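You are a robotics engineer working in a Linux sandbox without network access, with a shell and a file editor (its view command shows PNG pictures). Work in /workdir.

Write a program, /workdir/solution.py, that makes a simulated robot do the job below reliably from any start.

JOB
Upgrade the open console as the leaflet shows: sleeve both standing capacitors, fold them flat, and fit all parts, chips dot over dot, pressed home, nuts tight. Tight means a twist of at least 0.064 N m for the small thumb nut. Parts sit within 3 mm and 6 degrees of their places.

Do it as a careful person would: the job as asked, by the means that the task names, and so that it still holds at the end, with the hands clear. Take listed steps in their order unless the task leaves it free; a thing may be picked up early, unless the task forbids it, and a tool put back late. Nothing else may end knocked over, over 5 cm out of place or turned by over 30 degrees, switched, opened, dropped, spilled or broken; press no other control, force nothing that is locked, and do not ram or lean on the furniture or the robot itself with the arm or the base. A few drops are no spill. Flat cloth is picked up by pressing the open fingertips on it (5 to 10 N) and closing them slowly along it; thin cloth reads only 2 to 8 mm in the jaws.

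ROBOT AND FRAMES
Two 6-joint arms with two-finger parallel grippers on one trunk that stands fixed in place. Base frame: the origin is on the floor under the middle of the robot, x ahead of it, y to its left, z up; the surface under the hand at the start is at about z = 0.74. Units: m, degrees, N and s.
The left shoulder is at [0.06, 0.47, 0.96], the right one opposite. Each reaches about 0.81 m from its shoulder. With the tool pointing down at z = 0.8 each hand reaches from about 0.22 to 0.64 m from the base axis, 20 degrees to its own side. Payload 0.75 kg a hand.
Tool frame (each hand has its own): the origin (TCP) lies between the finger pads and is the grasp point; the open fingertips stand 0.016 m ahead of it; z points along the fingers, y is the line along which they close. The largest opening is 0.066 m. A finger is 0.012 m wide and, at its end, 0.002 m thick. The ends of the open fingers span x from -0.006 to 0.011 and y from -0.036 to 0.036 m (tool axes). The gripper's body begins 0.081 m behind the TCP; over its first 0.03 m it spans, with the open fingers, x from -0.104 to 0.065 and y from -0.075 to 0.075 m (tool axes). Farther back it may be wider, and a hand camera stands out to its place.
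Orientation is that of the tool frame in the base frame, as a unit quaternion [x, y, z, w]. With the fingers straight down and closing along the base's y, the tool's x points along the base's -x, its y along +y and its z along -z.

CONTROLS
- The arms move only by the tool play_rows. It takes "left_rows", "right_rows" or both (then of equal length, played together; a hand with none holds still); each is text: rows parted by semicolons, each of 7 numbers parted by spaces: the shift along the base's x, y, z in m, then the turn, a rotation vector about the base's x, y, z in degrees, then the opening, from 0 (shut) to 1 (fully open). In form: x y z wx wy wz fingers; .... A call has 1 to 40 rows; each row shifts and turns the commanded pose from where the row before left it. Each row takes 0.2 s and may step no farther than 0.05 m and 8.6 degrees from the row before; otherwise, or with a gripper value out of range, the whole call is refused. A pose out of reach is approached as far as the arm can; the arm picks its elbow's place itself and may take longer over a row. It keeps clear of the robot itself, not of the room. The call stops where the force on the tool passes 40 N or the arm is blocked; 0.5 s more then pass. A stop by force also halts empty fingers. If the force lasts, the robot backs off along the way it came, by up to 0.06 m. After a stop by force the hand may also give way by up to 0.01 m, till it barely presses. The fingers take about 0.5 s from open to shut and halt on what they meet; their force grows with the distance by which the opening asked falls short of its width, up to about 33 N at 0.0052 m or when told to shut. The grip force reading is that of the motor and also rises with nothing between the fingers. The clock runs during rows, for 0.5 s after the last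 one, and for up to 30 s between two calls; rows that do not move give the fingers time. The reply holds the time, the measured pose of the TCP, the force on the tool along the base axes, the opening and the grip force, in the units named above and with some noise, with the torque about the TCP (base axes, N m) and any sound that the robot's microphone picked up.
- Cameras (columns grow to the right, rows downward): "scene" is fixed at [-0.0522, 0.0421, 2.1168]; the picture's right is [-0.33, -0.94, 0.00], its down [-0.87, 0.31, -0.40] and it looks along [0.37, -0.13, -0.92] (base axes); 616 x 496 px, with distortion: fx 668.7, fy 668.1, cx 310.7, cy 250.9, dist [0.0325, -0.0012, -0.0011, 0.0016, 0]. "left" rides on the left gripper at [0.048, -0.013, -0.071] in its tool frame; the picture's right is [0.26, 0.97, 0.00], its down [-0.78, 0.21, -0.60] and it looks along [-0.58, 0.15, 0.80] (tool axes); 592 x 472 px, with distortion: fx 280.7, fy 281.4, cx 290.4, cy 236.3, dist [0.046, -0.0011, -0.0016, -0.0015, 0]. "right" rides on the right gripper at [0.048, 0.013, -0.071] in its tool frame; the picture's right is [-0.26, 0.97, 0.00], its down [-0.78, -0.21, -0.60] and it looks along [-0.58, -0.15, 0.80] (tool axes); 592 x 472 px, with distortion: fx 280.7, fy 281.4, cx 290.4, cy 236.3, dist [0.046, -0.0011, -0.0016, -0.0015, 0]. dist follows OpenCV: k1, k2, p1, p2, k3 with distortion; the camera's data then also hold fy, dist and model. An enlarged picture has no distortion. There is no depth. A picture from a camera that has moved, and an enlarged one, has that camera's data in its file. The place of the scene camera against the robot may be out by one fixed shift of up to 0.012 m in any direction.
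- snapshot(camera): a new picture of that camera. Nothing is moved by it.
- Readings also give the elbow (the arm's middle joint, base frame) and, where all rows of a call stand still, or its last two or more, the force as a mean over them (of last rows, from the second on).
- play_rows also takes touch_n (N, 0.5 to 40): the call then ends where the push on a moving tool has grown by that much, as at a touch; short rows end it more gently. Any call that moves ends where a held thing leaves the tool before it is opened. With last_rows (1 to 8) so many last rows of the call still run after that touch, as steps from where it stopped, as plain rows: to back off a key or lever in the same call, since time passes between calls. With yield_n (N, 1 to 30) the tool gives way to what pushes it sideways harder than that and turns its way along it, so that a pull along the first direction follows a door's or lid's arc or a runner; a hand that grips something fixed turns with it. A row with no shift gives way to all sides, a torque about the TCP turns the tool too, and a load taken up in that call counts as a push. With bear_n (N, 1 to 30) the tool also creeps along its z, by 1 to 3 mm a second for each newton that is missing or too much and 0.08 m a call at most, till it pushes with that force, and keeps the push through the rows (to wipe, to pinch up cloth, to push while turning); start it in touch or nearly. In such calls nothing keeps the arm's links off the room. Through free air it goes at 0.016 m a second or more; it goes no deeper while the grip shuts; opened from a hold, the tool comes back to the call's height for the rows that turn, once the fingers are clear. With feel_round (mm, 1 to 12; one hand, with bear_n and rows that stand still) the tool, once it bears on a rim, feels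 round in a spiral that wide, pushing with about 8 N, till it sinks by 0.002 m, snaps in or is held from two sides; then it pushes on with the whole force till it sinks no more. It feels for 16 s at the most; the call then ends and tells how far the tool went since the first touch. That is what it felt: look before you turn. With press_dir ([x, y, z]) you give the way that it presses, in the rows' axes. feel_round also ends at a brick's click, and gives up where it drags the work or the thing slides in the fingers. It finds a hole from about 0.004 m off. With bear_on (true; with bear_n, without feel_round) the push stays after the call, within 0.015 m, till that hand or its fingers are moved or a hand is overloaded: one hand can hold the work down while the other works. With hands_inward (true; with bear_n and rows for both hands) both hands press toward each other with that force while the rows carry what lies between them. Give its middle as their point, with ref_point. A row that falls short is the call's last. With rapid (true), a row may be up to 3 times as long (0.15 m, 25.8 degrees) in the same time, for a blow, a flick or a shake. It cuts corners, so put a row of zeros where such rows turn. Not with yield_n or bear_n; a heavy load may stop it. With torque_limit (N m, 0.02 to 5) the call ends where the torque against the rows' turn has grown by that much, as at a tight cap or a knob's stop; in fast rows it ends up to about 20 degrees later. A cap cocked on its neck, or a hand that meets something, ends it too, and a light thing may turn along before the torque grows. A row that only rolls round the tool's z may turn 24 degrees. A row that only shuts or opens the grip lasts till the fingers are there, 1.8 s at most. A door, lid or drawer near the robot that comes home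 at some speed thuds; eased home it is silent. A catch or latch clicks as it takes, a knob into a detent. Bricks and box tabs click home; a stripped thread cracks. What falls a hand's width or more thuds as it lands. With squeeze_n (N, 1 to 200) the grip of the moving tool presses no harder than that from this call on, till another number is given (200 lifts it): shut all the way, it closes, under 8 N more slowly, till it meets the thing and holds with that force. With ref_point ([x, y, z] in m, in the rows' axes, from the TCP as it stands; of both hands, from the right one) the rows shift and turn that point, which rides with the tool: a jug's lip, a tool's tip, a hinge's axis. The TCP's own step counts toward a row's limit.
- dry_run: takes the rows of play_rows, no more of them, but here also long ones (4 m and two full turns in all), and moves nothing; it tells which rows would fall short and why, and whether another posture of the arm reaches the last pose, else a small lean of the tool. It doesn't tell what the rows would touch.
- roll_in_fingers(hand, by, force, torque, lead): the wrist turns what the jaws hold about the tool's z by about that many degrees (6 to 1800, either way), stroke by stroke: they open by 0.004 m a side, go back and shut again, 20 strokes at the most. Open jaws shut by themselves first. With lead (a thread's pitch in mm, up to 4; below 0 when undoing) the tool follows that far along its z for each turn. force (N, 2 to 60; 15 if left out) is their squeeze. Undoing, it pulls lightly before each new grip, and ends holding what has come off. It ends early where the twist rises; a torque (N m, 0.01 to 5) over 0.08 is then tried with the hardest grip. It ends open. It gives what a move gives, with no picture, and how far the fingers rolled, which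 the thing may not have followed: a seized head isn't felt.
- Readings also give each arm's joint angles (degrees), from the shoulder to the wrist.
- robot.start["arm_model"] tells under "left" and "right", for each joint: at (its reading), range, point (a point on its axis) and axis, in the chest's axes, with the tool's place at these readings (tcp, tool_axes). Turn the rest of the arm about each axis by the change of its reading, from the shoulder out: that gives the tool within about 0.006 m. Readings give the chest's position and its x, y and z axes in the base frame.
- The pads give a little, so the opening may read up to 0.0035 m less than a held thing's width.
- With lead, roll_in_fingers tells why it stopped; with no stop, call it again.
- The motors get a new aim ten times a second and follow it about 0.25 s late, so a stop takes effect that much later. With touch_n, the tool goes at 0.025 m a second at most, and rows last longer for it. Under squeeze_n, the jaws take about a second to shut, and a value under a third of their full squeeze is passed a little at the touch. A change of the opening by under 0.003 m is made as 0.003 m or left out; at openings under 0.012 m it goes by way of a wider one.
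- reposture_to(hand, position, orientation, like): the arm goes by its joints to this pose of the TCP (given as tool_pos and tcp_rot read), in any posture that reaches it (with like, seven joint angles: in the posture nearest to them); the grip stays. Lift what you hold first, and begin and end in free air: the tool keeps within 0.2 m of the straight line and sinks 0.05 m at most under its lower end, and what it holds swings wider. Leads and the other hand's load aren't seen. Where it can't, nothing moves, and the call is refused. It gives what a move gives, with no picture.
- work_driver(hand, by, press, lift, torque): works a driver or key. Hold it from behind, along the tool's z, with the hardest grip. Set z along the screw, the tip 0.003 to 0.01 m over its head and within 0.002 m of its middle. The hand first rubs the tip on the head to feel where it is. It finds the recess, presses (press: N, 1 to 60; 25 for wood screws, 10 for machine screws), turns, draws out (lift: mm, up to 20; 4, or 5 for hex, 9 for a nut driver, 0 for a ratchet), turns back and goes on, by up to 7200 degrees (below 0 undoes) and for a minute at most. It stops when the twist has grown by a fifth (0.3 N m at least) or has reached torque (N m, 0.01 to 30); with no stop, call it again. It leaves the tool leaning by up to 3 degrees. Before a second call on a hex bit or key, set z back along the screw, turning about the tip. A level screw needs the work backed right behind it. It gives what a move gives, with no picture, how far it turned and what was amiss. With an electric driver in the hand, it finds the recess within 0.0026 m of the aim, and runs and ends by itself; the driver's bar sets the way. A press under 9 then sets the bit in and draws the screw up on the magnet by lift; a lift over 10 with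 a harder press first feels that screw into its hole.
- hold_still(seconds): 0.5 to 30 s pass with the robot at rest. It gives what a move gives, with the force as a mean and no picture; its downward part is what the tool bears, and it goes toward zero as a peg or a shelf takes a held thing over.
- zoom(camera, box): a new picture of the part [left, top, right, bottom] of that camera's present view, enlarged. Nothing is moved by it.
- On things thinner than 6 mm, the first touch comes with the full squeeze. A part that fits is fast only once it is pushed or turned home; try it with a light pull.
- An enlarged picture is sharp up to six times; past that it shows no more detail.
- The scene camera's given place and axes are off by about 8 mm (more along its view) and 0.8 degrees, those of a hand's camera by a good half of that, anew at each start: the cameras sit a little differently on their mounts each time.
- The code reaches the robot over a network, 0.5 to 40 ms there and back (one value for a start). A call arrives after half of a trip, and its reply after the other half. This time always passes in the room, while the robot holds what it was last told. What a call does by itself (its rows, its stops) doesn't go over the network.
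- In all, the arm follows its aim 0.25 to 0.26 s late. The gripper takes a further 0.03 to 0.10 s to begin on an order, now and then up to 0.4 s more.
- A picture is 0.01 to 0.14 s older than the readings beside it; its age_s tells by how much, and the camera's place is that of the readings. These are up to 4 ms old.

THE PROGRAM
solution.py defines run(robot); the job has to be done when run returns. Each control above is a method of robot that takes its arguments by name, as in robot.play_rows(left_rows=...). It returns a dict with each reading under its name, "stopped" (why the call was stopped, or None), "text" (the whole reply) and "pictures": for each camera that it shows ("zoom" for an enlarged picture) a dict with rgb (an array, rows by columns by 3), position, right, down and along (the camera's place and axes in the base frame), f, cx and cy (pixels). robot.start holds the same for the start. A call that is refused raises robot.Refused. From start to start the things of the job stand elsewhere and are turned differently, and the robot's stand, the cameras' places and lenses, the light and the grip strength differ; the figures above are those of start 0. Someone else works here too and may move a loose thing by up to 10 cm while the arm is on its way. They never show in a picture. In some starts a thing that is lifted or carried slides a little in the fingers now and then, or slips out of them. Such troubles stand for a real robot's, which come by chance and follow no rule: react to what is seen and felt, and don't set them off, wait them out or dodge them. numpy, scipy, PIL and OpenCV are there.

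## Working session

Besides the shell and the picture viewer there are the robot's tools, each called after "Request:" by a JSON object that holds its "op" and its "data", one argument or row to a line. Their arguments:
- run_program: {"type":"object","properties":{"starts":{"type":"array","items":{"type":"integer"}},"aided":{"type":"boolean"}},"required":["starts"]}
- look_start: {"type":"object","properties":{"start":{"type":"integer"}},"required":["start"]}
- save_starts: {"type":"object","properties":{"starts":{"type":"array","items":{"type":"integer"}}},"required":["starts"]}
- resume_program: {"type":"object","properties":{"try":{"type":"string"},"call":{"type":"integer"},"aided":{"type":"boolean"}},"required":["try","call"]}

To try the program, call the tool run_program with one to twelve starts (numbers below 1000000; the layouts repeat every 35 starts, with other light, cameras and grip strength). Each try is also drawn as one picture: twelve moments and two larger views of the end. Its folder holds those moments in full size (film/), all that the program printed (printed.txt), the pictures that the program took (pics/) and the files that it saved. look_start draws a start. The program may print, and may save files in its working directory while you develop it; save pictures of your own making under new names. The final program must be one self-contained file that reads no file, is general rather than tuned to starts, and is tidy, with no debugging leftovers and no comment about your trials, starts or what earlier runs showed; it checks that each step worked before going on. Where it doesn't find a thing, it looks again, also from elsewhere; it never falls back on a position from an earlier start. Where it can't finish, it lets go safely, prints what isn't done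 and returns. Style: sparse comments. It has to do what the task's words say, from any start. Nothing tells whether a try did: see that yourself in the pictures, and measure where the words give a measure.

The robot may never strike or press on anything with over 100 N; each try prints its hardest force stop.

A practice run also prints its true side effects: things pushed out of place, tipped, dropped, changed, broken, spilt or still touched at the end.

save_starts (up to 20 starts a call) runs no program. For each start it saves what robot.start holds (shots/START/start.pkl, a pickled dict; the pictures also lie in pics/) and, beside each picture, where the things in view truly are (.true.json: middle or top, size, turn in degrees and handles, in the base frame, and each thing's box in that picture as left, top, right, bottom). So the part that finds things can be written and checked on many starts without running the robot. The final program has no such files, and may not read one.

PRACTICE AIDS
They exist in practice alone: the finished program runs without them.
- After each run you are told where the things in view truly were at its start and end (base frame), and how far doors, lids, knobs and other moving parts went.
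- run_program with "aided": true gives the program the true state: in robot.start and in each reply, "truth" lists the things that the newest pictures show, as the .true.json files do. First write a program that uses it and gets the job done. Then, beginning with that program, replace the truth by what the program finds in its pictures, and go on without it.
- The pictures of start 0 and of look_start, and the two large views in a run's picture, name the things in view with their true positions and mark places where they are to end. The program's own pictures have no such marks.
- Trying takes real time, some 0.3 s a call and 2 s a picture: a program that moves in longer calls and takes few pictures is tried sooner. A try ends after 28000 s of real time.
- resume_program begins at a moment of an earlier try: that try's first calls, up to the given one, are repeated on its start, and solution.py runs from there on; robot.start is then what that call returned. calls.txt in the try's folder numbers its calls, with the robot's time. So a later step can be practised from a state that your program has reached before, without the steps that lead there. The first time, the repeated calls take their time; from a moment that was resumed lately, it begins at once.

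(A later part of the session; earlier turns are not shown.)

```bash
cd /workdir; cat src/f_bench.py src/g_sight.py
```

```text
from e_room import *


# ---------------------------------------------------------------- the bench

CONSOLE, TRAY = Shape(console_pieces(), 2.0), Shape(tray_pieces(), 4.0)
MAT_EDGE = Shape([MAT, *MAT_LINES, box(300, 720, (-5, 5), weight=0), box((150, 400), 600, (-5, 5), weight=0)], 3.0, 150)


def level(M, z):
    """The same place and heading, level and at the given height."""
    return pose(rot(EZ, np.arctan2(M[1, 0], M[0, 0])), (M[0, 3], M[1, 3], z))


def green_outline(view):
    """The middle and heading of the largest green patch, and whether it has the board's size."""
    rgb = view.soft(1.5)
    green = (rgb[..., 1] > 1.12 * rgb[..., 0] + 6) & (rgb[..., 1] > 1.08 * rgb[..., 2] + 3) & (view.blocked == 0)
    green = cv2.morphologyEx(green.astype(np.uint8), cv2.MORPH_CLOSE, np.ones((7, 7), np.uint8))
    patches = cv2.findContours(cv2.morphologyEx(green, cv2.MORPH_OPEN, np.ones((5, 5), np.uint8)),
                               cv2.RETR_EXTERNAL, cv2.CHAIN_APPROX_NONE)[0]
    grounds = [view.on_level(c[:, 0], FLOOR + PCB)[:, :2].astype(np.float32) for c in patches]
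    grounds = [g for g in grounds if norm(g.mean(0) - [470, -50]) < 300]
    if not grounds:
        return None
    middle, size, heading = cv2.minAreaRect(max(grounds, key=cv2.contourArea))
    return pose(rot(EZ, (heading + 90 * (size[0] < size[1])) * DEG), (*middle, FLOOR))


class Part:
    """A part and where it lies; once it is fitted, seat is its pose on the console."""

    def __init__(self, kind, M, worth=0.0, area=1.0):
        self.kind, self.pose, self.worth, self.area = kind, M, worth, area
        self.seat, self.dotted, self.fast, self.studied, self.presses, self.turned = None, False, False, 0, 0, 0.0

    @property
    def likeness(self):
        return self.worth / self.area

    @property
    def middle(self):
        return apply(self.pose, self.kind.middle)

    @property
    def top(self):
        return apply(self.pose, self.kind.outer)[:, 2].max()


class Bench:
    """What is known of the bench, and how the arms are measured against it."""

    def __init__(self, robot):
        self.robot = robot
        self.arms = [Arm(robot, side) for side in ('right', 'left')]
        self.console = self.tray = self.mat = self.leaflet = None
        self.fitted, self.loose, self.clutter, self.folded, self.surveyed = [], [], [], [False, False], False
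        self.random = np.random.default_rng(0)
        self._board = None, None

    def set_console(self, M, near=None):
        """Takes the console as level; a point on it that is given stays where M has it."""
        self.console = level(M, FLOOR)
        if near is not None:
            self.console = shift(apply(M, near) - apply(self.console, near)) @ self.console
        for part in self.fitted:
            part.pose = self.console @ part.seat

    def capacitor(self, k):
        return pivot(k, 90 * self.folded[k])

    def board(self):
        """The console with all that is fitted, as one shape."""
        state = [p.seat.tobytes() for p in self.fitted] + self.folded
        if state != self._board[0]:
            pieces = CONSOLE.pieces + [CAPACITOR.placed(self.capacitor(k), 0.3) for k in (0, 1)]
            for part in self.fitted:
                pieces += [p.placed(part.seat, 0.3) for p in part.kind.shape.pieces if p.weight >= 0.5]
            self._board = state, Shape(pieces, 2.0)
        return self._board[1]

    def behind_leaflet(self, rise, margin):
        """The corners of the space that the leaflet takes up above a height; till it is seen, wherever it may stand."""
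        foot, half = self.leaflet, LEAFLET_WIDTH / 2
        if foot is None:
            foot, half = shift(*((567, -50) if self.mat is None else self.mat[:2, 3] + [165, 0]), TABLE), 325
        return apply(foot, corners((rise * np.tan(LEAFLET_LEAN) - margin, -half - margin, 0), (400, half + margin, rise)))

    def terrain(self, without=(), bare=False):
        land = Terrain(TABLE)
        x, y = (455, -50) if self.mat is None else self.mat[:2, 3]
        unsure = 50 * (self.mat is None)
        land.raise_to(corners((0, -190, 0), (175, 190, 0)), BERTH)
        for lo, hi in (((0, -135), (140, 135)), ((0, -800), (950, y - 535)), ((x - 75 - unsure, y + 555 - unsure), (950, 800))):
            land.raise_to(corners((*lo, 0), (*hi, 0)), WALL)
        for rise in range(0, 280, 10):
            land.raise_to(self.behind_leaflet(rise, 6), TABLE + rise + 10)
        land.raise_to(corners((x + 175, y + 370, 0), (950, 800, 0)), TABLE + 50)
        if not self.surveyed:
            land.raise_to(corners((190, -800, 0), (950, 800, 0)), FLOOR + 35)
            land.raise_to(corners((x - 150, y - 210, 0), (950, y + 190, 0)), FLOOR + 62)
            return land
        land.add([box(300, 720, (-5, 0))] + TRAY.pieces, self.tray)
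        land.add([box(262, 172, (0, PCB + (0 if bare else 2.6)))] + CONSOLE.pieces, self.console)
        for k in (0, 1):
            land.add([CAPACITOR, LEAD], self.console @ self.capacitor(k))
        for part in self.fitted + ([] if bare else self.loose + self.clutter):
            if part not in without:
                land.add(part.kind.hull, part.pose)
        return land

    def park(self, arm):
        travel(arm, parking(arm), self.terrain())

    def vantages(self, arm, point, distance):
        for farther in (0, 40, 90, -60):
            q, rays = viewpoints(arm, point, distance + farther, self.terrain())
            if len(q):
                return q, rays
        raise Trouble('no place to look from')

    def find_console(self, arm):
        """Finds the console with no knowledge of where it stands."""
        aim = np.array([470, -50, FLOOR + PCB])
        for attempt in range(6):
            q, rays = self.vantages(arm, aim, 380)
            cost = angle(rays, -EZ) + 0.3 * np.abs(q[:, 5] - q[:, 0]) + self.random.uniform(0, 0.2 * attempt, len(q))
            travel(arm, q[np.argmin(cost)], self.terrain())
            view = arm.look()
            M = green_outline(view)
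            if M is not None:
                fits = [fit_edges(CONSOLE, view, M @ pose(rot(EZ, turn)), reach, stiffness(30, 8))
                        for turn in (0, np.pi) for reach in (12, 24)]
                fit = max(fits, key=lambda f: f.score)
                spy.log('find', [f.score for f in fits], fit.seen); spy.show(view, 'find', (CONSOLE, fit.pose))  #dev
                if fit.score > 0.45:
                    return view, fit
                aim = apply(M, [0, 0, PCB])
        raise Trouble('the console was not found')

    def take_sighting(self, arm, view, fit):
        tool = inv(fit.pose) @ view.camera @ inv(arm.mount)
        doubt = 0.3 * np.linalg.inv(carried(fit.info, tool)) + np.linalg.inv(stiffness(0.35, 0.12))
        arm.learn(self.console @ tool, np.linalg.inv(doubt))

    def calibrate(self, arm):
        """Learns the arm's errors from pictures of the console, taken in unlike postures."""
        view, fit = self.find_console(arm)
        if arm is self.arms[0]:
            self.console = level(fit.pose, FLOOR)
        arm.sightings = []
        self.take_sighting(arm, view, fit)
        for attempt in range(14):
            misses = attempt + 1 - len(arm.sightings)
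            point = self.console[:3, 3] + [-20, 50 if arm.side == 'left' else -50, PCB]
            q, rays = self.vantages(arm, point, (230, 190, 160)[min(attempt, 2)])
            seen = np.array([s[0] for s in arm.sightings])
            novelty = np.min(norm((q[:, None] - seen) * [3, 1.5, 1, 1, 2, 0.5]), 1)
            cost = 0.25 * effort(q, arm.goal) - novelty + 3 * np.maximum(angle(rays, -EZ) - 40 * DEG, 0)
            travel(arm, q[np.argmin(cost + self.random.uniform(0, 0.2 + 0.3 * misses, len(q)))], self.terrain())
            view = arm.look((60, 0, 532, 376))
            wide = len(arm.sightings) < 4
            fit = track(CONSOLE, view, self.console, 45 if wide else 15, stiffness(20, 6), (-4, 0, 4) if wide else (0,))
            fit = fit_edges(CONSOLE, view, fit.pose, 8, stiffness(20, 6))
            spy.log('cal', fit.score, fit.seen, untwist(inv(self.console) @ fit.pose) / [1, 1, 1, DEG, DEG, DEG])  #dev
            if fit.score > 0.47 and fit.seen > 300:
                self.take_sighting(arm, view, fit)
            if len(arm.sightings) >= 7:
                break
        if len(arm.sightings) < 4:
            raise Trouble('the console could not be measured')
        spy.log('calibrated', arm.side, arm.offsets / DEG, untwist(arm.base), untwist(self.console))  #dev

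    def square_up(self):
        """Shifts and turns all that is known so that the measured shoulders lie where the robot has them."""
        true = np.array([arm.chain.shoulder for arm in self.arms])
        seen = np.array([apply(arm.base, arm.chain.shoulder) for arm in self.arms])
        back = shift(true.mean(0) * [1, 1, 0]) @ pose(swing((seen[1] - seen[0]) * [1, 1, 0], true[1] - true[0]))
        back = back @ shift(-seen.mean(0) * [1, 1, 0])
        self.console = back @ self.console
        for arm in self.arms:
            arm.base, arm.sightings = back @ arm.base, [(q, back @ tool, info) for q, tool, info in arm.sightings]
        spy.log('square', norm(seen[1] - seen[0]), untwist(self.console))  #dev

    def prepare(self):
        for arm in self.arms:
            arm.repose(parking(arm))
        for arm in self.arms:
            for turn in (0, 25, -25, 50):
                if turn:
                    travel(arm, parking(arm) + [0, 0, 0, 0, 0, turn * DEG], self.terrain())
                if arm.find_mount():
                    break
        for arm in self.arms:
            retry(self.calibrate, arm)
            retry(self.park, arm)
        self.square_up()
from g_paint import *


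# ---------------------------------------------------------------- looking for parts

class Eyes(Bench):
    """Keeps clues to where parts lie, and shares the missing kinds out among them."""

    def __init__(self, robot):
        super().__init__(robot)
        self.clues, self.phantoms, self.rounds, self.pending = [], [], 0, [[]]

    def free_arms(self):
        return [arm for arm in self.arms if not arm.load]

    def clear_for(self, arm):
        for other in self.arms:
            if other is not arm and effort(other.q, parking(other)) > 12 * DEG:
                self.park(other)

    def look_down(self, point, distance, size, arms=None, whim=0.0):
        """A picture of a point from as nearly overhead as can be; whim is how far off that it may be by chance."""
        land, best = self.terrain(), (np.inf, None, None)
        wish = unit(np.r_[np.tan(whim) * unit(self.random.normal(size=2)), -1])
        for farther in (0, 40, 90):
            for arm in arms or self.free_arms():
                q, rays = viewpoints(arm, point, distance + farther, land)
                cost = angle(rays, wish) + 0.1 * effort(q, arm.goal) + 0.1 * (effort(arm.q, parking(arm)) < 12 * DEG)
                if len(q) and cost.min() < best[0]:
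                    best = cost.min(), arm, q[np.argmin(cost)]
            if best[0] < 50 * DEG:
                break
        _, arm, q = best
        if arm is None:
            return None
        with contextlib.suppress(NoWay):
            self.clear_for(arm)
            arm.opening = JAWS
            travel(arm, q, land)
            return arm.look_at(point, size)

    def find_tray(self):
        """Finds the tray from a picture of each end."""
        guess, views = shift(*(self.console[:2, 3] - [20, 0]), FLOOR), []
        for attempt in range(3):
            for arm, side in zip(self.arms, (-1, 1)):
                view = self.look_down(apply(guess, [0, 220 * side, 0]), 380, 480, [arm], 0.2 * attempt)
                views += [view] * (view is not None)
            starts = [shift(x, y, 0) @ guess for x in (-40, 0, 40) for y in (-40, 0, 40)]
            score, self.tray = best_in_views(TRAY, views[-2:], starts)
            if score > 0.4:
                self.mat = self.tray
                return
        raise Trouble('the tray was not found')

    def wanted(self):
        kinds = [kind for kind, _ in STEPS]
        for part in {*self.fitted, *[arm.load for arm in self.arms if arm.load]}:
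            kinds.remove(part.kind)
        return kinds

    def kinds(self):
        return [kind for kind in KINDS if kind in self.wanted()]

    def on_console(self, point):
        return bool(np.all(np.abs(apply(inv(self.console), point)[:2]) < [131, 86]))

    def ground(self, point):
        return np.r_[point[:2], FLOOR + PCB * self.on_console(point)]

    def sort_clues(self):
        self.loose = share_out(self.clues, self.wanted())
        self.clutter = [c for c in self.clues if c.likeness > 0.5 and all(overlap(c, p) < 0.2 for p in self.loose)]

    def forget(self, part):
        self.clues = [c for c in self.clues if overlap(c, part) < 0.2]
        self.sort_clues()

    def take_in(self, view, point, radius, expected=None, thorough=True):
        found = Sight(self, view, point, thorough).parts(self.kinds(), point, radius, self.terrain(bare=True), expected)
        for clue in found:
            clue.studied = expected.studied + 1 if expected else 0
            bars = [0.7 if p.kind is clue.kind else 0.4 for p in self.phantoms if overlap(clue, p) > 0.5]
            if self.on_console(clue.middle):
                bars += [0.4, 110 / clue.area * (clue.kind in CHIPS)]
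            if clue.likeness > max([0.2 * min(clue.studied, 1), *bars]):
                self.clues.append(clue)
        self.sort_clues()
        spy.show(view, 'look', *[(p.kind.sketch, p.pose) for p in self.loose if p in found]); spy.state('look', point=point, radius=radius, tray=self.tray, mat=self.mat, leaflet=self.leaflet, console=self.console, seen=view.n)  #dev

    def scan(self, points, distance, radius, whim=0.0, until=None):
        """Takes point after point off the list and looks round it, till there is a fair clue to the given kind."""
        while points:
            point = self.ground(points.pop(0))
            view = self.look_down(point, distance, 2 * radius + 80, whim=whim)
            if view is not None:
                before = list(self.loose)
                self.take_in(view, point, radius)
                if any(p.kind is until and p.likeness > 0.35 and p not in before for p in self.loose):
                    return True
        return False

    def grid(self, xs, ys):
        return [apply(self.mat, [x, y, 0]) for row, y in enumerate(ys) for x in xs[::1 - 2 * (row % 2)]]

    def strips(self):
        """Points on the dark mat before and behind the tray."""
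        return self.grid((-168,), np.arange(-210, 211, 70)) + self.grid((168,), np.arange(210, -211, -70))

    def survey(self):
        self.find_tray()
        views = [(point, self.look_down(point, 300, 245, [self.arms[int(point[1] > -10)]]))
                 for point in self.grid((-130, 0, 130), (375, 250, 125, 0, -125, -250, -375))]
        views = [(point, view) for point, view in views if view is not None]
        ends = [min(views, key=lambda v: norm(v[0] - apply(self.tray, [-150, y, 0])))[1] for y in (-220, 220)]
        self.mat, self.surveyed = mat_under(self.tray, ends), True
        self.leaflet = leaflet_on(self.mat, [view for point, view in views if point[0] > self.mat[0, 3] + 65])
        spy.log('tray', untwist(self.tray), untwist(inv(self.tray) @ self.mat), None if self.leaflet is None else untwist(inv(self.mat) @ self.leaflet))  #dev
        while views:
            point, view = views.pop()
            self.take_in(view, point, 80, thorough=False)
        if sum(part.likeness > 0.3 for part in self.loose) < len(STEPS):
            spy.log('strips', [(p.kind.name, round(p.likeness, 2)) for p in self.loose if p.likeness <= 0.3], len(self.loose))  #dev
            self.scan(self.strips(), 180, 42)
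        spy.log('survey', *[f'\n    {p.kind.name} {p.middle} up {p.pose[2, 2]:.2f} worth {p.worth:.0f} like {p.likeness:.2f} {p.dotted}' for p in self.loose + self.clutter])  #dev

    def study(self, part):
        """Replaces the clues at a part's place by what a close picture shows."""
        point, radius = self.ground(part.middle), 24
        view = self.look_down(point, 170, 120, whim=0.25 * min(part.studied, 1))
        if view is None:
            part.studied += 1
            return
        self.clues = [c for c in self.clues if c is not part and (norm((c.middle - point)[:2]) > radius - 4 or in_view(view, c) < 0.8)]
        self.take_in(view, point, radius, part)
        spy.log('study', part.kind.name, point, *[f'{p.kind.name} {p.middle} up {p.pose[2, 2]:.2f} worth {p.worth:.0f} like {p.likeness:.2f} {p.dotted};' for p in self.loose if norm(p.middle - point) < 40])  #dev

    def look_round(self, kind, point):
        """Looks for a part that has been moved or dropped near a point."""
        spy.log('look round', kind.name, point)  #dev
        if not self.scan([point], 330, 110, until=kind):
            self.scan([point + [x, y, 0] for x, y in ((-60, -60), (60, -60), (60, 60), (-60, 60))], 260, 70, 0.15, kind)

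    def recheck(self, part):
        self.study(part)
        if not any(p.kind is part.kind and p.likeness > 0.2 and norm((p.middle - part.middle)[:2]) < 30 for p in self.loose):
            self.look_round(part.kind, part.middle)

    def search(self, kind):
        """Goes on looking over the whole bench, in another way at each round."""
        if not self.pending[0]:
            board = [apply(self.console, [x, y, 0]) for x, y in ((-85, -42), (0, -42), (85, -42), (85, 42), (0, 42), (-85, 42))]
            ways = [(self.grid((-150, -30, 90, 170), np.arange(-420, 421, 120)), 250, 70), (board, 200, 52),
                    (self.strips(), 180, 42), (self.grid((-140, 0, 140), np.arange(520, -521, -130)), 300, 80)]
            self.pending = *ways[self.rounds % len(ways)], 0.1 + 0.05 * self.rounds
            self.rounds += 1
        spy.log('search', kind.name, self.rounds, len(self.pending[0]))  #dev
        self.scan(*self.pending, kind)

    def see_console(self, view, screens=(), near=None):
        """Measures the console in a picture; tells whether that went well."""
        board = self.board()
        fit = track(board, view, self.console, 5, stiffness(4, 1), screens=screens, grain=0.5)
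        if fit.score < 0.58:
            wide = track(board, view, self.console, 22, stiffness(10, 2), (-4, -2, 0, 2, 4), screens)
            fit = wide if wide.score > fit.score + 0.05 else fit
        spy.log('console', fit.score, fit.seen, untwist(inv(self.console) @ fit.pose) / [1, 1, 1, DEG, DEG, DEG])  #dev
        moved = np.inf if near is None else norm(apply(fit.pose, near) - apply(self.console, near))
        seen = fit.score > (0.38 if moved < 1.5 else 0.48)
        if seen:
            self.set_console(fit.pose, near)
        return seen

    def glimpse(self, arm, spot, size, settle=True):
        """Measures the console round a spot on it, past what the arm holds."""
        screens = [(arm.load.kind.shape, arm.tool @ arm.held)] if arm.load else []
        view = arm.look_at(apply(self.console, spot), size, settle)
        seen = self.see_console(view, screens, spot)
        spy.show(view, 'both', (self.board(), self.console), *screens)  #dev
        return seen

    def aim_at(self, arm, spot, size, settle=True):
        if not self.glimpse(arm, spot, size, settle):
            arm.adrift = True
            raise Trouble('the console is not where it was')

    def check_console(self):
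        """Finds the console again after it may have been moved."""
        for attempt in range(4):
            view = self.look_down(apply(self.console, [0, 0, PCB]), 260, 260, whim=0.2 * attempt)
            if view is not None:
                rough = track(self.board(), view, self.console, 45, stiffness(20, 3), range(-12, 13, 3))
                if rough.score > 0.45:
                    self.set_console(rough.pose)
                    return self.see_console(view)
            if attempt == 1:
                arm = self.free_arms()[0]
                self.clear_for(arm)
                self.set_console(self.find_console(arm)[1].pose)


def best_in_views(shape, views, starts):
    """The level pose of a large shape that suits all the views best, and its score."""
    prior, best = stiffness((20, 20, 1), (0.3, 0.3, 1)), (0.0, starts[0])
    for view in views:
        M = max((track(shape, view, M, 25, prior, grain=1.6) for M in starts), key=lambda f: f.score).pose
        fits = [fit_edges(shape, other, M, 10, prior) for other in views]
        best = max(best, (np.mean([f.score for f in fits]), blend(fits[0].pose, fits[-1].pose, 0.5)), key=lambda b: b[0])
    return best[0], level(best[1], FLOOR)


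def mat_under(tray, views):
    """The mat's pose: the shift from the tray's at which its edge stands out most."""
    steps, score = np.array([[x, y, 0] for x in range(-25, 26) for y in range(-25, 26)]), 0
    for view in views:
        P, _, out, tone, *_ = MAT_EDGE.edges(apply(inv(tray), view.camera[:3, 3]))
        u = [view.project(apply(tray, (P + side * out)[(tone < 0) & (P[:, 0] < -150)] + steps[:, None])) for side in (-1.2, 1.2)]
        inside, outside = (sample(view.soft(1.5), v).sum(2) + 30 for v in u)
        score += np.sum(np.clip(np.log(outside / inside), 0, 0.5) * view.free(u[0]) * view.free(u[1]), 1)
    return tray @ shift(steps[np.argmax(score)])


def colours_at(views, points):
    """The logarithms of the colours at points, as a mean over the views that show them; NaN where none does."""
    total, count = 0, 0
    for view in views:
        u = view.project(points)
        free = view.free(u)[..., None]
        total, count = total + free * np.log(sample(view.soft(1.5), u) + 10), count + free
    return total / np.where(count > 0, count, np.nan)


def leaflet_on(mat, views):
    """The leaflet's pose, from its foot against the dark mat and from its green drawings; None if it isn't clear."""
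    feet = np.array([pose(rot(EZ, turn * DEG), (x, 0, -4)) for x in range(156, 245, 2) for turn in np.arange(-14, 14.1, 0.7)])
    line = np.array([apply(foot, np.linspace(-210, 210, 84)[:, None] * EY) for foot in feet])
    before, behind = (colours_at(views, apply(mat, line + step)).mean(2) for step in ([-4, 0, 0], [2, 0, 3]))
    steps = np.nansum(np.clip(behind - before, 0, 0.6) * (line[..., 0] < 214), 1)
    foot, ys = mat @ feet[np.argmax(steps)], np.arange(-400, 401, 2.0)
    face = apply(foot @ pose(rot(EY, LEAFLET_LEAN)), np.stack(np.meshgrid([0], ys, range(24, 52, 3)), -1)[:, 0])
    red, green, blue = np.moveaxis(colours_at(views, face), 2, 0)
    greenness = np.nansum(np.clip((green - np.maximum(red, blue)) / 0.1, 0, 1) - 0.3, 1) / face.shape[1]
    middles = np.arange(-150, 151, 2.0)
    match = sum((np.abs(ys - middles[:, None] - (a + b) / 2) < (b - a) / 2) @ greenness for a, b in LEAFLET_DRAWINGS)
    spy.log('leaflet', steps.max(), match.max())  #dev
    return foot @ shift(0, middles[np.argmax(match)], -1) if steps.max() > 12 and match.max() > 15 else None
```

```bash
cd /workdir; cat src/h_plan.py src/i_hands.py
```

```text
from g_sight import *


# ---------------------------------------------------------------- choosing how to hold a part

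TIP_CORNERS = np.array([[x, y, TIP] for x in (-2, 8.8) for y in (0, 2)])
HAND_OUTLINE = np.concatenate([corners((-38, -75, -111), (38, 75, -79)), corners((-106, -24, -140), (-45, 24, -93)),
                               corners((38, -28, -95), (62, 28, -66)), corners((-42, -42, -240), (42, 42, -130))])
MARGINS = ((5.0, 0.0), (3.0, 0.25), (1.6, 0.7))


class NoHold(Trouble):
    """The fingers have no room at a part."""


def hand_cost(arm, tools, terrain, gap, rise=30.0, lean_cost=0.7):
    """How awkward each tool pose is, coming down from above; infinite where it can't be done."""
    cost = np.full(len(tools), np.inf)
    lean = np.arccos(np.clip(-tools[:, 2, 2], -1, 1))
    k = np.flatnonzero(lean < 72 * DEG)
    q, raised = arm.solve(tools[k]), arm.solve(shift(0, 0, rise) @ tools[k])
    fine = arm.reaches(q, 0.5 * DEG) & arm.reaches(raised, 0.5 * DEG)
    k, q = k[fine], q[fine]
    fine = terrain.over(tools[k], HAND_OUTLINE, True) > 4
    k, q = k[fine], q[fine] / DEG
    room = terrain.body_room(tools[k], gap)
    strain = (np.maximum(56 - q[:, 2], 0) / 24) ** 2 + (np.maximum(np.abs(q[:, 3]) - 50, 0) / 60) ** 2
    strain += 3 * np.maximum(0.17 - unit(tools[k, :3, :3] @ (arm.mount[:3, 3] - TIP_MIDDLE))[:, 2], 0)
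    strain += (np.maximum(32 - q[:, 4], 0) / 18) ** 2 + (np.maximum(np.abs(q[:, 5]) - 120, 0) / 80) ** 2
    cost[k] = np.where(room > 4, strain + lean_cost * (lean[k] / (45 * DEG)) ** 2 + 3 / np.maximum(room, 1), np.inf)
    return cost


class Chances:
    """The cost of each hold on a part at one pose, and which of its like poses and which opening that takes."""

    def __init__(self, arm, kind, M, terrain, seat=False, floor=None, lean_cost=0.7):
        G, poor, grips = kind.holds()
        widths = np.array([g.width for g in grips])
        likes = M @ kind.likes[::1 if floor is None or not kind.round else 2]
        self.pose, self.likes = M, likes
        self.cost = np.full(poor.shape, np.inf)
        self.like, self.margin = np.zeros(poor.shape, int), np.zeros(poor.shape)
        for width in np.unique(widths):
            ways = np.flatnonzero((widths == width) & [g.fits or not seat for g in grips])
            tools = (likes[:, None] @ G[ways, 4]).reshape(-1, 4, 4)
            coarse = hand_cost(arm, tools, terrain, min(width + 10, JAWS), lean_cost=lean_cost)
            coarse = (coarse + 3 * np.abs(tools[:, 2, 1]) * kind.round).reshape(len(likes), -1)
            for rank in np.argsort(coarse, 0)[:1 if floor is not None else 10]:
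                use = np.isfinite(coarse[rank, np.arange(len(ways))])
                if use.any():
                    self._weigh(ways[use], rank[use], coarse[rank[use], np.flatnonzero(use)], G, width, terrain, floor)

    def _weigh(self, ways, like, coarse, G, width, terrain, floor):
        tools = (self.likes[like][:, None] @ G[ways]).reshape(-1, 4, 4)
        if floor is not None:
            tips = np.concatenate(both_fingers(TIP_CORNERS, width + 10))
            rooms = [np.min(tools[:, 2, :3] @ tips.T, 1) + tools[:, 2, 3] - floor]
        else:
            swept = [terrain.tip_room(tools, min(width + 2 * m, JAWS)) for m in (0, 1.6, 3.2, 5, 6.6)]
            rooms = [np.min(swept[:n], 0) for n in (5, 4, 3)]
        for room, (margin, extra) in zip(rooms, MARGINS):
            cost = np.where(room > -0.2, extra + 0.3 / (np.maximum(room, 0) + 0.7), np.inf).reshape(len(ways), -1)
            cost = cost + coarse[:, None]
            better = cost < self.cost[ways]
            for mine, new in ((self.cost, cost), (self.like, like[:, None]), (self.margin, margin)):
                mine[ways] = np.where(better, new, mine[ways])


class Move:
    """One hold on a part, from where it lies to its seat or to a free spot."""

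    def __init__(self, arm, part, start, end, index, final):
        G, _, grips = part.kind.holds()
        self.arm, self.final = arm, final
        self.axis, self.width = grips[index[0]].axis, grips[index[0]].width
        self.like = inv(start.pose) @ start.likes[start.like[index]]
        self.hold = inv(part.pose @ self.like) @ start.pose @ self.like @ G[index]
        self.target = end.likes[end.like[index]]
        self.openings = [min(self.width + 2 * c.margin[index], JAWS) for c in (start, end)]


def free_spots(bench, terrain, radius):
    """Level places with nothing near, and their heights."""
    grid = np.stack(np.meshgrid(np.arange(200, 640, 2.0), np.arange(-520, 440, 2.0), indexing='ij'), -1)
    height = terrain.height(grid)
    usable = grid[..., 0] > bench.mat[0, 3] - 186
    for bump in bench.bumps:
        usable &= norm(grid - bump[:2]) > 35
    room = np.max([2 * cv2.distanceTransform(((height == z) & usable).astype(np.uint8), cv2.DIST_L2, 5)
                   for z in (FLOOR, TABLE)], 0)
    spots = []
    for wish in ((330, 0), (340, 130), (340, -140), (400, 230), (400, -260)):
        cost = norm(grid - wish) + 25 * (height == TABLE) + 4 * np.maximum(radius + 22 - room, 0)
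        i, j = np.unravel_index(np.argmin(np.where(room > radius + 7, cost, np.inf)), cost.shape)
        if room[i, j] > radius + 7 and all(norm(grid[i, j] - s[:2]) > 30 for s in spots):
            spots.append(np.r_[grid[i, j], height[i, j]])
    return spots


def resting_places(bench, kind, terrain, headings=12):
    return [(pose(rot(EZ, turn * 2 * np.pi / headings), spot) @ rest, spot[2]) for spot in free_spots(bench, terrain, kind.radius)
            for rest in kind.rests for turn in range(1 if kind.round and abs(rest[2, 2]) > 0.9 else headings)]


def place_for_load(bench, arm):
    """A pose on a free spot at which the part can be let go as it is held."""
    kind, terrain = arm.load.kind, bench.terrain()
    targets = [M @ like for M, _ in resting_places(bench, kind, terrain, 24) for like in kind.likes]
    odd, R = len(targets), (arm.tool @ arm.held)[:3, :3]
    targets += [pose(R, spot - R @ kind.middle * [1, 1, 0] - EZ * np.min(kind.outer @ R[2]))
                for spot in free_spots(bench, terrain, kind.radius)]
    targets = np.reshape(targets, (-1, 4, 4))
    tools = targets @ inv(arm.held)
    cost = hand_cost(arm, tools, terrain, arm.gap + 8) + norm(tools[:, :3, 3] - arm.tips) / 500 - 0.3 * targets[:, 2, 2]
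    cost[odd:] += 4
    near = np.argsort(cost)[:300]
    cost = cost[near] + np.maximum(-terrain.tip_room(tools[near], arm.gap + 8), 0)
    if not np.isfinite(cost.min(initial=np.inf)):
        raise Trouble(f'no place for the {kind.name}')
    return targets[near[np.argmin(cost)]]


def plan(bench, part, seat, barred=(), tip=0):
    """The first move of the cheapest way to the seat; with no seat, to a free spot, and chips face up.

    Where the hand has no room square to the part, the closing fingers may tip it towards the robot by tip degrees.
    """
    kind, terrain = part.kind, bench.terrain([part])
    lean_cost = 2.0 if kind is NUT else 0.7
    G, poor, _ = kind.holds()
    tipped = shift(part.middle) @ pose(rot(EY, -tip * DEG)) @ shift(-part.middle) @ part.pose
    starts = [Chances(arm, kind, tipped, terrain) for arm in bench.arms]
    if tip < 20 and not any(np.isfinite(start.cost + poor).any() for start in starts):
        return plan(bench, part, seat, barred, tip + 10)
    for start, arm in zip(starts, bench.arms):
        for side, tool in barred:
            near = np.einsum('ij,...ij', tool[:3, :3], start.likes[start.like][..., :3, :3] @ G[..., :3, :3]) > 2.9
            start.cost = start.cost + 1.5 * near * (side == arm.side)
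    ends = [] if seat is None else [Chances(arm, kind, seat, terrain, True, lean_cost=lean_cost) for arm in bench.arms]
    choices = [(starts[a].cost + poor + end.cost, a, end, True) for a, end in enumerate(ends)]
    if min([c[0].min() for c in choices], default=np.inf) > 4.0:
        places = resting_places(bench, kind, bench.terrain() if seat is None and kind not in CHIPS else terrain)
        stages = [[Chances(arm, kind, M, terrain, floor=floor) for arm in bench.arms] for M, floor in places]
        costs = np.array([[c.cost for c in stage] for stage in stages]).reshape(-1, 2, *poor.shape)
        direct = np.array([end.cost for end in ends]) if ends else np.inf
        left = np.array([0 if seat is None and (kind not in (*CHIPS, CARD) or M[2, 2] > 0.9) else np.inf for M, _ in places])
        for _ in range(3):
            onward = np.minimum(direct, np.min(costs + left[:, None, None, None], 0, initial=np.inf))
            left = np.minimum(left, 1.2 + np.min(costs + poor + onward, (1, 2, 3)))
        choices += [(starts[a].cost + poor + stage[a].cost + rest, a, stage[a], False)
                    for stage, rest in zip(stages, left) for a in (0, 1)]
    cost, a, end, final = min(choices, key=lambda c: c[0].min(), default=(np.array(np.inf), 0, None, False))
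    if not np.isfinite(cost.min()):
        raise NoHold(f'no way to hold the {kind.name}')
    index = np.unravel_index(np.argmin(cost), cost.shape)
    spy.log('plan', kind.name, bench.arms[a].side, 'final' if final else 'stage', f'tipped {tip}' * (tip > 0), cost.min(), starts[a].cost[index], poor[index], end.cost[index], 'tip', apply(G[index], TIP_MIDDLE), 'z', G[index][:3, 2], 'y', G[index][:3, 1])  #dev
    return Move(bench.arms[a], part, starts[a], end, index, final)
from h_plan import *


# ---------------------------------------------------------------- picking and placing

def about_tips(M):
    return shift(TIP_MIDDLE) @ M @ shift(-TIP_MIDDLE)


SLIDES = [about_tips(pose(rot(EY, turn * DEG), (x, 0, z))) for turn in (-20, -10, 0, 10, 20) for x in (-3, 0, 3) for z in (-3, 0, 3, 6)]


def leans(part):
    ups = np.array([(rest @ like)[2, :3] for rest in part.kind.rests for like in part.kind.likes])
    return part.kind in (CARD, JACK) or angle(ups, part.pose[2, :3]).min() > 4 * DEG


def turn_between(kind, A, B):
    return min(apart(A @ like, B)[1] for like in kind.likes)


def same(a, b):
    return a.kind is b.kind and norm(a.middle - b.middle) < 2 and turn_between(a.kind, a.pose, b.pose) < 12 * DEG


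def descend(arm, M, rises, tolerance=0.7):
    """Comes down to M by way of the given heights, trimming the aim at each; returns the last miss."""
    for rise in rises:
        goal = shift(0, 0, rise) @ M
        for _ in range(3):
            arm.line(goal, learn=0.0)
            miss = arm.tips - apply(goal, TIP_MIDDLE)
            spy.log('descend', rise, miss)  #dev
            if norm(miss[:2]) < tolerance + 0.12 * max(rise, 0) or rise < 2 or miss[2] > 6:
                break
        if rise > 2:
            if miss[2] > 6:
                raise Trouble('something is in the way')
            arm.correct(0.55, rest=0)
    return miss


def feel_in(arm, tool_at, start, rest, guided=0.0, sways=2):
    """Lowers the tool till it bears, and feels round if that is above rest and guided; tool_at is its pose for a height."""
    def height():
        return arm.tips[2] - apply(tool_at(0), TIP_MIDDLE)[2]

    descend(arm, tool_at(start - 2.5), (2.5,), 0.2)
    aim, pushed, tries = start, 0.0, 0
    while height() > rest - 4 and aim > rest - 12:
        before = height()
        if pushed < (7 if rest + 4 < before < guided else 3.8):
            step = 2 if before > start - 8 or before < rest + 4 or pushed else 4
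            aim -= step
            arm.line(tool_at(aim), learn=None if pushed or before < rest + 3 else 0.0)
            fall = before - height()
            pushed = 0.0 if fall > 0.6 * step and (not pushed or fall > 2) else max(pushed + step - fall, 0)
            spy.log('feel', aim, arm.tips - apply(tool_at(0), TIP_MIDDLE), pushed, arm.force[2])  #dev
        elif before < max(rest + 1.4, guided) or tries == sways:
            break
        else:
            tries += 1
            arm.correct(1.0, height=0)
            arm.sway(1 + 1.3 * tries)
            pushed = max(pushed - before + height(), 0)
            spy.log('sway', tries, aim, arm.tips - apply(tool_at(0), TIP_MIDDLE))  #dev
    return height()


def see_held(arm):
    """Measures how the load sits in the fingers, also where it has slid."""
    kind = arm.load.kind
    view = arm.look_at(apply(arm.tool @ arm.held, kind.middle), 2 * kind.radius + 16)
    shape, matcher = kind.shape, Matcher(view, 0.35 * view.f / 90)

    def fitted(held, anchor, loose):
        prior = carried(stiffness((loose, 0.3, 0.8 * loose), (1, 4 * loose, 1.5)), shift(-TIP_MIDDLE) @ anchor)
        M = matcher.match(shape, arm.tool @ held, 2, False)[1]
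        return fit_edges(shape, view, M, 0.8 * view.f / 90, prior, arm.tool @ anchor)

    if arm.lost_load:
        raise Trouble(f'the {kind.name} has slipped out')
    fit = fitted(arm.held, arm.taken, 1)
    if fit.score < 0.8:
        slid = max((S @ arm.held for S in SLIDES), key=lambda held: matcher.match(shape, arm.tool @ held, 2, False)[0])
        other = fitted(slid, slid, 2)
        ranges = [norm(apply(f.pose, kind.middle) - view.camera[:3, 3]) for f in (fit, other)]
        if other.score > max(fit.score + 0.06 + 0.025 * np.ptp(ranges), 0.4):
            spy.log('slid', fit.score, other.score, untwist(shift(-TIP_MIDDLE) @ inv(arm.tool) @ other.pose @ inv(arm.taken) @ shift(TIP_MIDDLE)) / [1, 1, 1, DEG, DEG, DEG])  #dev
            fit, arm.taken = other, inv(arm.tool) @ other.pose
    spy.log('held', fit.score, fit.seen, untwist(shift(-TIP_MIDDLE) @ inv(arm.tool) @ fit.pose @ inv(arm.taken) @ shift(TIP_MIDDLE)) / [1, 1, 1, DEG, DEG, DEG], arm.gap); spy.show(view, 'held', (shape, fit.pose))  #dev
    if fit.score > 0.35:
        arm.held = inv(arm.tool) @ fit.pose
    return fit


class Hands(Eyes):
    """Takes loose parts up and puts them down.

    barred are the holds that were tried, bumps the spots that were not free, doubted a part to look at again.
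    """

    def __init__(self, robot):
        super().__init__(robot)
        self.barred, self.bumps, self.doubted = [], [], None

    def confirm(self, arm, part):
        """Makes sure from close by that a part lies as it is thought to."""
        kind, point, tilt = part.kind, self.ground(part.middle), 4 if leans(part) else 1.2
        view = arm.look_at(part.middle, 2 * kind.radius + 44)
        sight, prior = Sight(self, view, point), about_middle(kind, part.pose, (6, 6, 1.2), (tilt, tilt, 4))
        fits = [track(kind.shape, view, part.pose, reach, prior, (-6, 0, 6), grain=0.4) for reach in (2.5, 9)]
        fit, own = max(((fit, sight.judge(kind, fit)) for fit in fits), key=lambda pair: pair[1].worth)
        wrong, about = mark_shows(view, kind, fit.pose) is False, fit.pose @ pose(rot(EZ, np.pi))
        if kind in CHIPS and wrong and own.likeness > 0.2 and mark_shows(view, kind, about):
            part.pose, part.dotted, self.doubted = about, True, None
            self.barred.pop()
            raise Trouble(f'the {kind.name} lies the other way round')
        rivals = [p for p in sight.parts(self.kinds(), point, 12, self.terrain(bare=True)) if overlap(p, own) > 0.3 and not same(p, own)]
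        beaten = wrong or any(p.worth > 1.15 * own.worth + 20 for p in rivals)
        spy.log('confirm', kind.name, fit.score, untwist(inv(part.pose) @ fit.pose) / [1, 1, 1, DEG, DEG, DEG], 'own', own.worth, own.likeness, [(p.kind.name, round(p.worth)) for p in rivals], beaten); spy.show(view, 'confirm', (kind.shape, fit.pose))  #dev
        if (own.likeness < 0.1 and fit.score < 0.62) or (beaten and part.studied < 2):
            raise Trouble(f'the {kind.name} does not lie as it seemed to')
        part.pose, part.dotted = fit.pose, part.dotted or own.dotted

    def pick(self, part, move):
        arm, kind = move.arm, part.kind
        self.clear_for(arm)
        self.doubted, part.pose = part, part.pose @ move.like
        self.barred.append((arm.side, part.pose @ move.hold))
        arm.opening = min(move.width + 26, JAWS)
        travel(arm, arm.solve(shift(0, 0, 30) @ part.pose @ move.hold), self.terrain())
        self.confirm(arm, part)
        rise = np.clip(part.top + 7 - apply(part.pose @ move.hold, TIP_MIDDLE)[2], 9, 24)
        arm.line(shift(0, 0, rise) @ part.pose @ move.hold)
        view = arm.look_at(part.middle, 2 * kind.radius + 10)
        fit = track(kind.shape, view, part.pose, 3, about_middle(kind, part.pose, (2, 2, 0.8), (1, 1, 2)), grain=0.4)
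        spy.log('refit', kind.name, fit.score, untwist(inv(part.pose) @ fit.pose) / [1, 1, 1, DEG, DEG, DEG]); spy.show(view, 'refit', (kind.shape, fit.pose))  #dev
        if fit.score < 0.2 and part.studied < 2:
            raise Trouble(f'the {kind.name} has gone')
        part.pose, arm.opening = fit.pose, move.openings[0]
        grasp = part.pose @ move.hold
        room = self.terrain([part]).tip_room(grasp[None], arm.opening)[0]
        depth = -max(room, 0) - 1.5 if room < 1.3 else 0
        miss = descend(arm, grasp, (rise - 3, 3, depth), 0.25 * (arm.opening - move.width))
        if miss[2] > 1.2 - depth:
            arm.line(shift(0, 0, depth - min(miss[2], 3)) @ grasp, learn=None)
        spy.log('at grasp', room, arm.tips - apply(grasp, TIP_MIDDLE))  #dev
        arm.grip(0, kind.squeeze, 5)
        held = inv(arm.tool) @ part.pose
        middle, across = apply(held, kind.middle), held[:3, move.axis] * np.sign(held[1, move.axis])
        arm.held = arm.taken = shift(middle * [1, 0, 1]) @ pose(swing(across, EY)) @ shift(-middle) @ held
        spy.log('gripped', arm.gap, move.width, arm.reply[arm.side + '_gripper_force'])  #dev
        if abs(arm.gap - move.width + 0.4) > 2.6:
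            if arm.gap < 1.5 and sum(apart(tool, grasp)[0] < 30 for _, tool in self.barred) > 1:
                self.phantoms.append(part)
            arm.grip(move.openings[0])
            raise Trouble(f'the {kind.name} was not caught')
        arm.load, arm.slipped, self.doubted = part, False, None
        self.forget(part)
        arm.rise(28)

    def hover(self, arm, M):
        """Carries the load to a pose in the air and sees how it sits in the fingers."""
        kind = arm.load.kind
        travel(arm, arm.solve(M @ inv(arm.held)), self.terrain(), apply(arm.held, lattice(kind.outer.min(0), kind.outer.max(0), 12)))
        return see_held(arm)

    def let_go(self, arm, opening):
        part, arm.load = arm.load, None
        if part not in self.fitted:
            part.pose, self.doubted = arm.tool @ arm.held, part
        arm.grip(opening, rest=4)
        arm.rise(np.clip(part.top + 15 - arm.tips[2], 18, 36))
        arm.grip(opening + 22)
        return part

    def set_down(self, arm, target, opening):
        self.hover(arm, shift(0, 0, 24) @ target)
        self.bumps.append(apply(target, arm.load.kind.middle))
        descend(arm, target @ inv(arm.held), (10, 3, -1.5), 2)
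        self.bumps.pop()
        part = self.let_go(arm, opening)
        sure = part.kind not in CHIPS or part.dotted
        laid = Part(part.kind, shift((part.middle - apply(target, part.kind.middle)) * [1, 1, 0]) @ target, part.worth, part.worth / (0.6 if sure else 0.3))
        laid.dotted, self.doubted = part.dotted, None
        self.clues = [c for c in self.clues if overlap(c, laid) < 0.2] + [laid]
        self.sort_clues()

    def move_aside(self, part):
        move = plan(self, part, None, self.barred)
        self.pick(part, move)
        self.set_down(move.arm, move.target, move.openings[1])

    def hand_at(self, point, across, tilts=range(-32, 33, 8), gap=0.0):
        """The arm and the pose that best bring the fingertips to a point, closing along a level line."""
        R = np.array([rot(np.cross(across, EZ), tilt * DEG) @ rot(across, lean * DEG) @ np.c_[np.cross(EZ, y), y, -EZ]
                      for y in (across, -across) for tilt in tilts for lean in range(-40, 41, 8)])
        tools, land = poses(R, point - R @ TIP_MIDDLE), self.terrain()
        costs = np.array([hand_cost(arm, tools, land, gap, lean_cost=1.5) + 0.1 * effort(np.nan_to_num(arm.solve(tools)), arm.goal)
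                          for arm in self.arms])
        if not np.isfinite(costs.min()):
            raise Trouble('out of reach')
        side, k = np.unravel_index(np.argmin(costs), costs.shape)
        self.clear_for(self.arms[side])
        return self.arms[side], tools[k]

    def straddle(self, spot, opening):
        """Lowers open fingers to either side of a spot on the console, across its length; returns the arm and its pose."""
        arm, M = self.hand_at(apply(self.console, spot), self.console[:3, 1], (0,), opening)
        arm.opening = opening
        travel(arm, arm.solve(shift(0, 0, 30) @ M), self.terrain())
        self.aim_at(arm, spot, 130)
        M = shift(apply(self.console, spot) - apply(M, TIP_MIDDLE)) @ M
        descend(arm, M, (12, 4, -1))
        return arm, M

    def recover(self):
        """Brings the hands up and empty after a mishap, and looks at what it may have changed."""
        jolted = any(arm.adrift for arm in self.arms)
        for arm in self.arms:
            if arm.lost_load:
                self.doubted, arm.load = Part(arm.load.kind, arm.tool @ arm.held), None
                self.sort_clues()
            if self.terrain().tip_room(arm.tool[None], arm.gap, True)[0] < 24 + 20 * bool(arm.load):
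                arm.grip(0 if arm.load else arm.gap + 4)
                arm.rise(36)
        if jolted:
            self.check_console()
        for arm in self.arms:
            if arm.load:
                self.clear_for(arm)
                self.set_down(arm, place_for_load(self, arm), arm.gap + 8)
        part, self.doubted = self.doubted, None
        if part:
            self.recheck(part)
```

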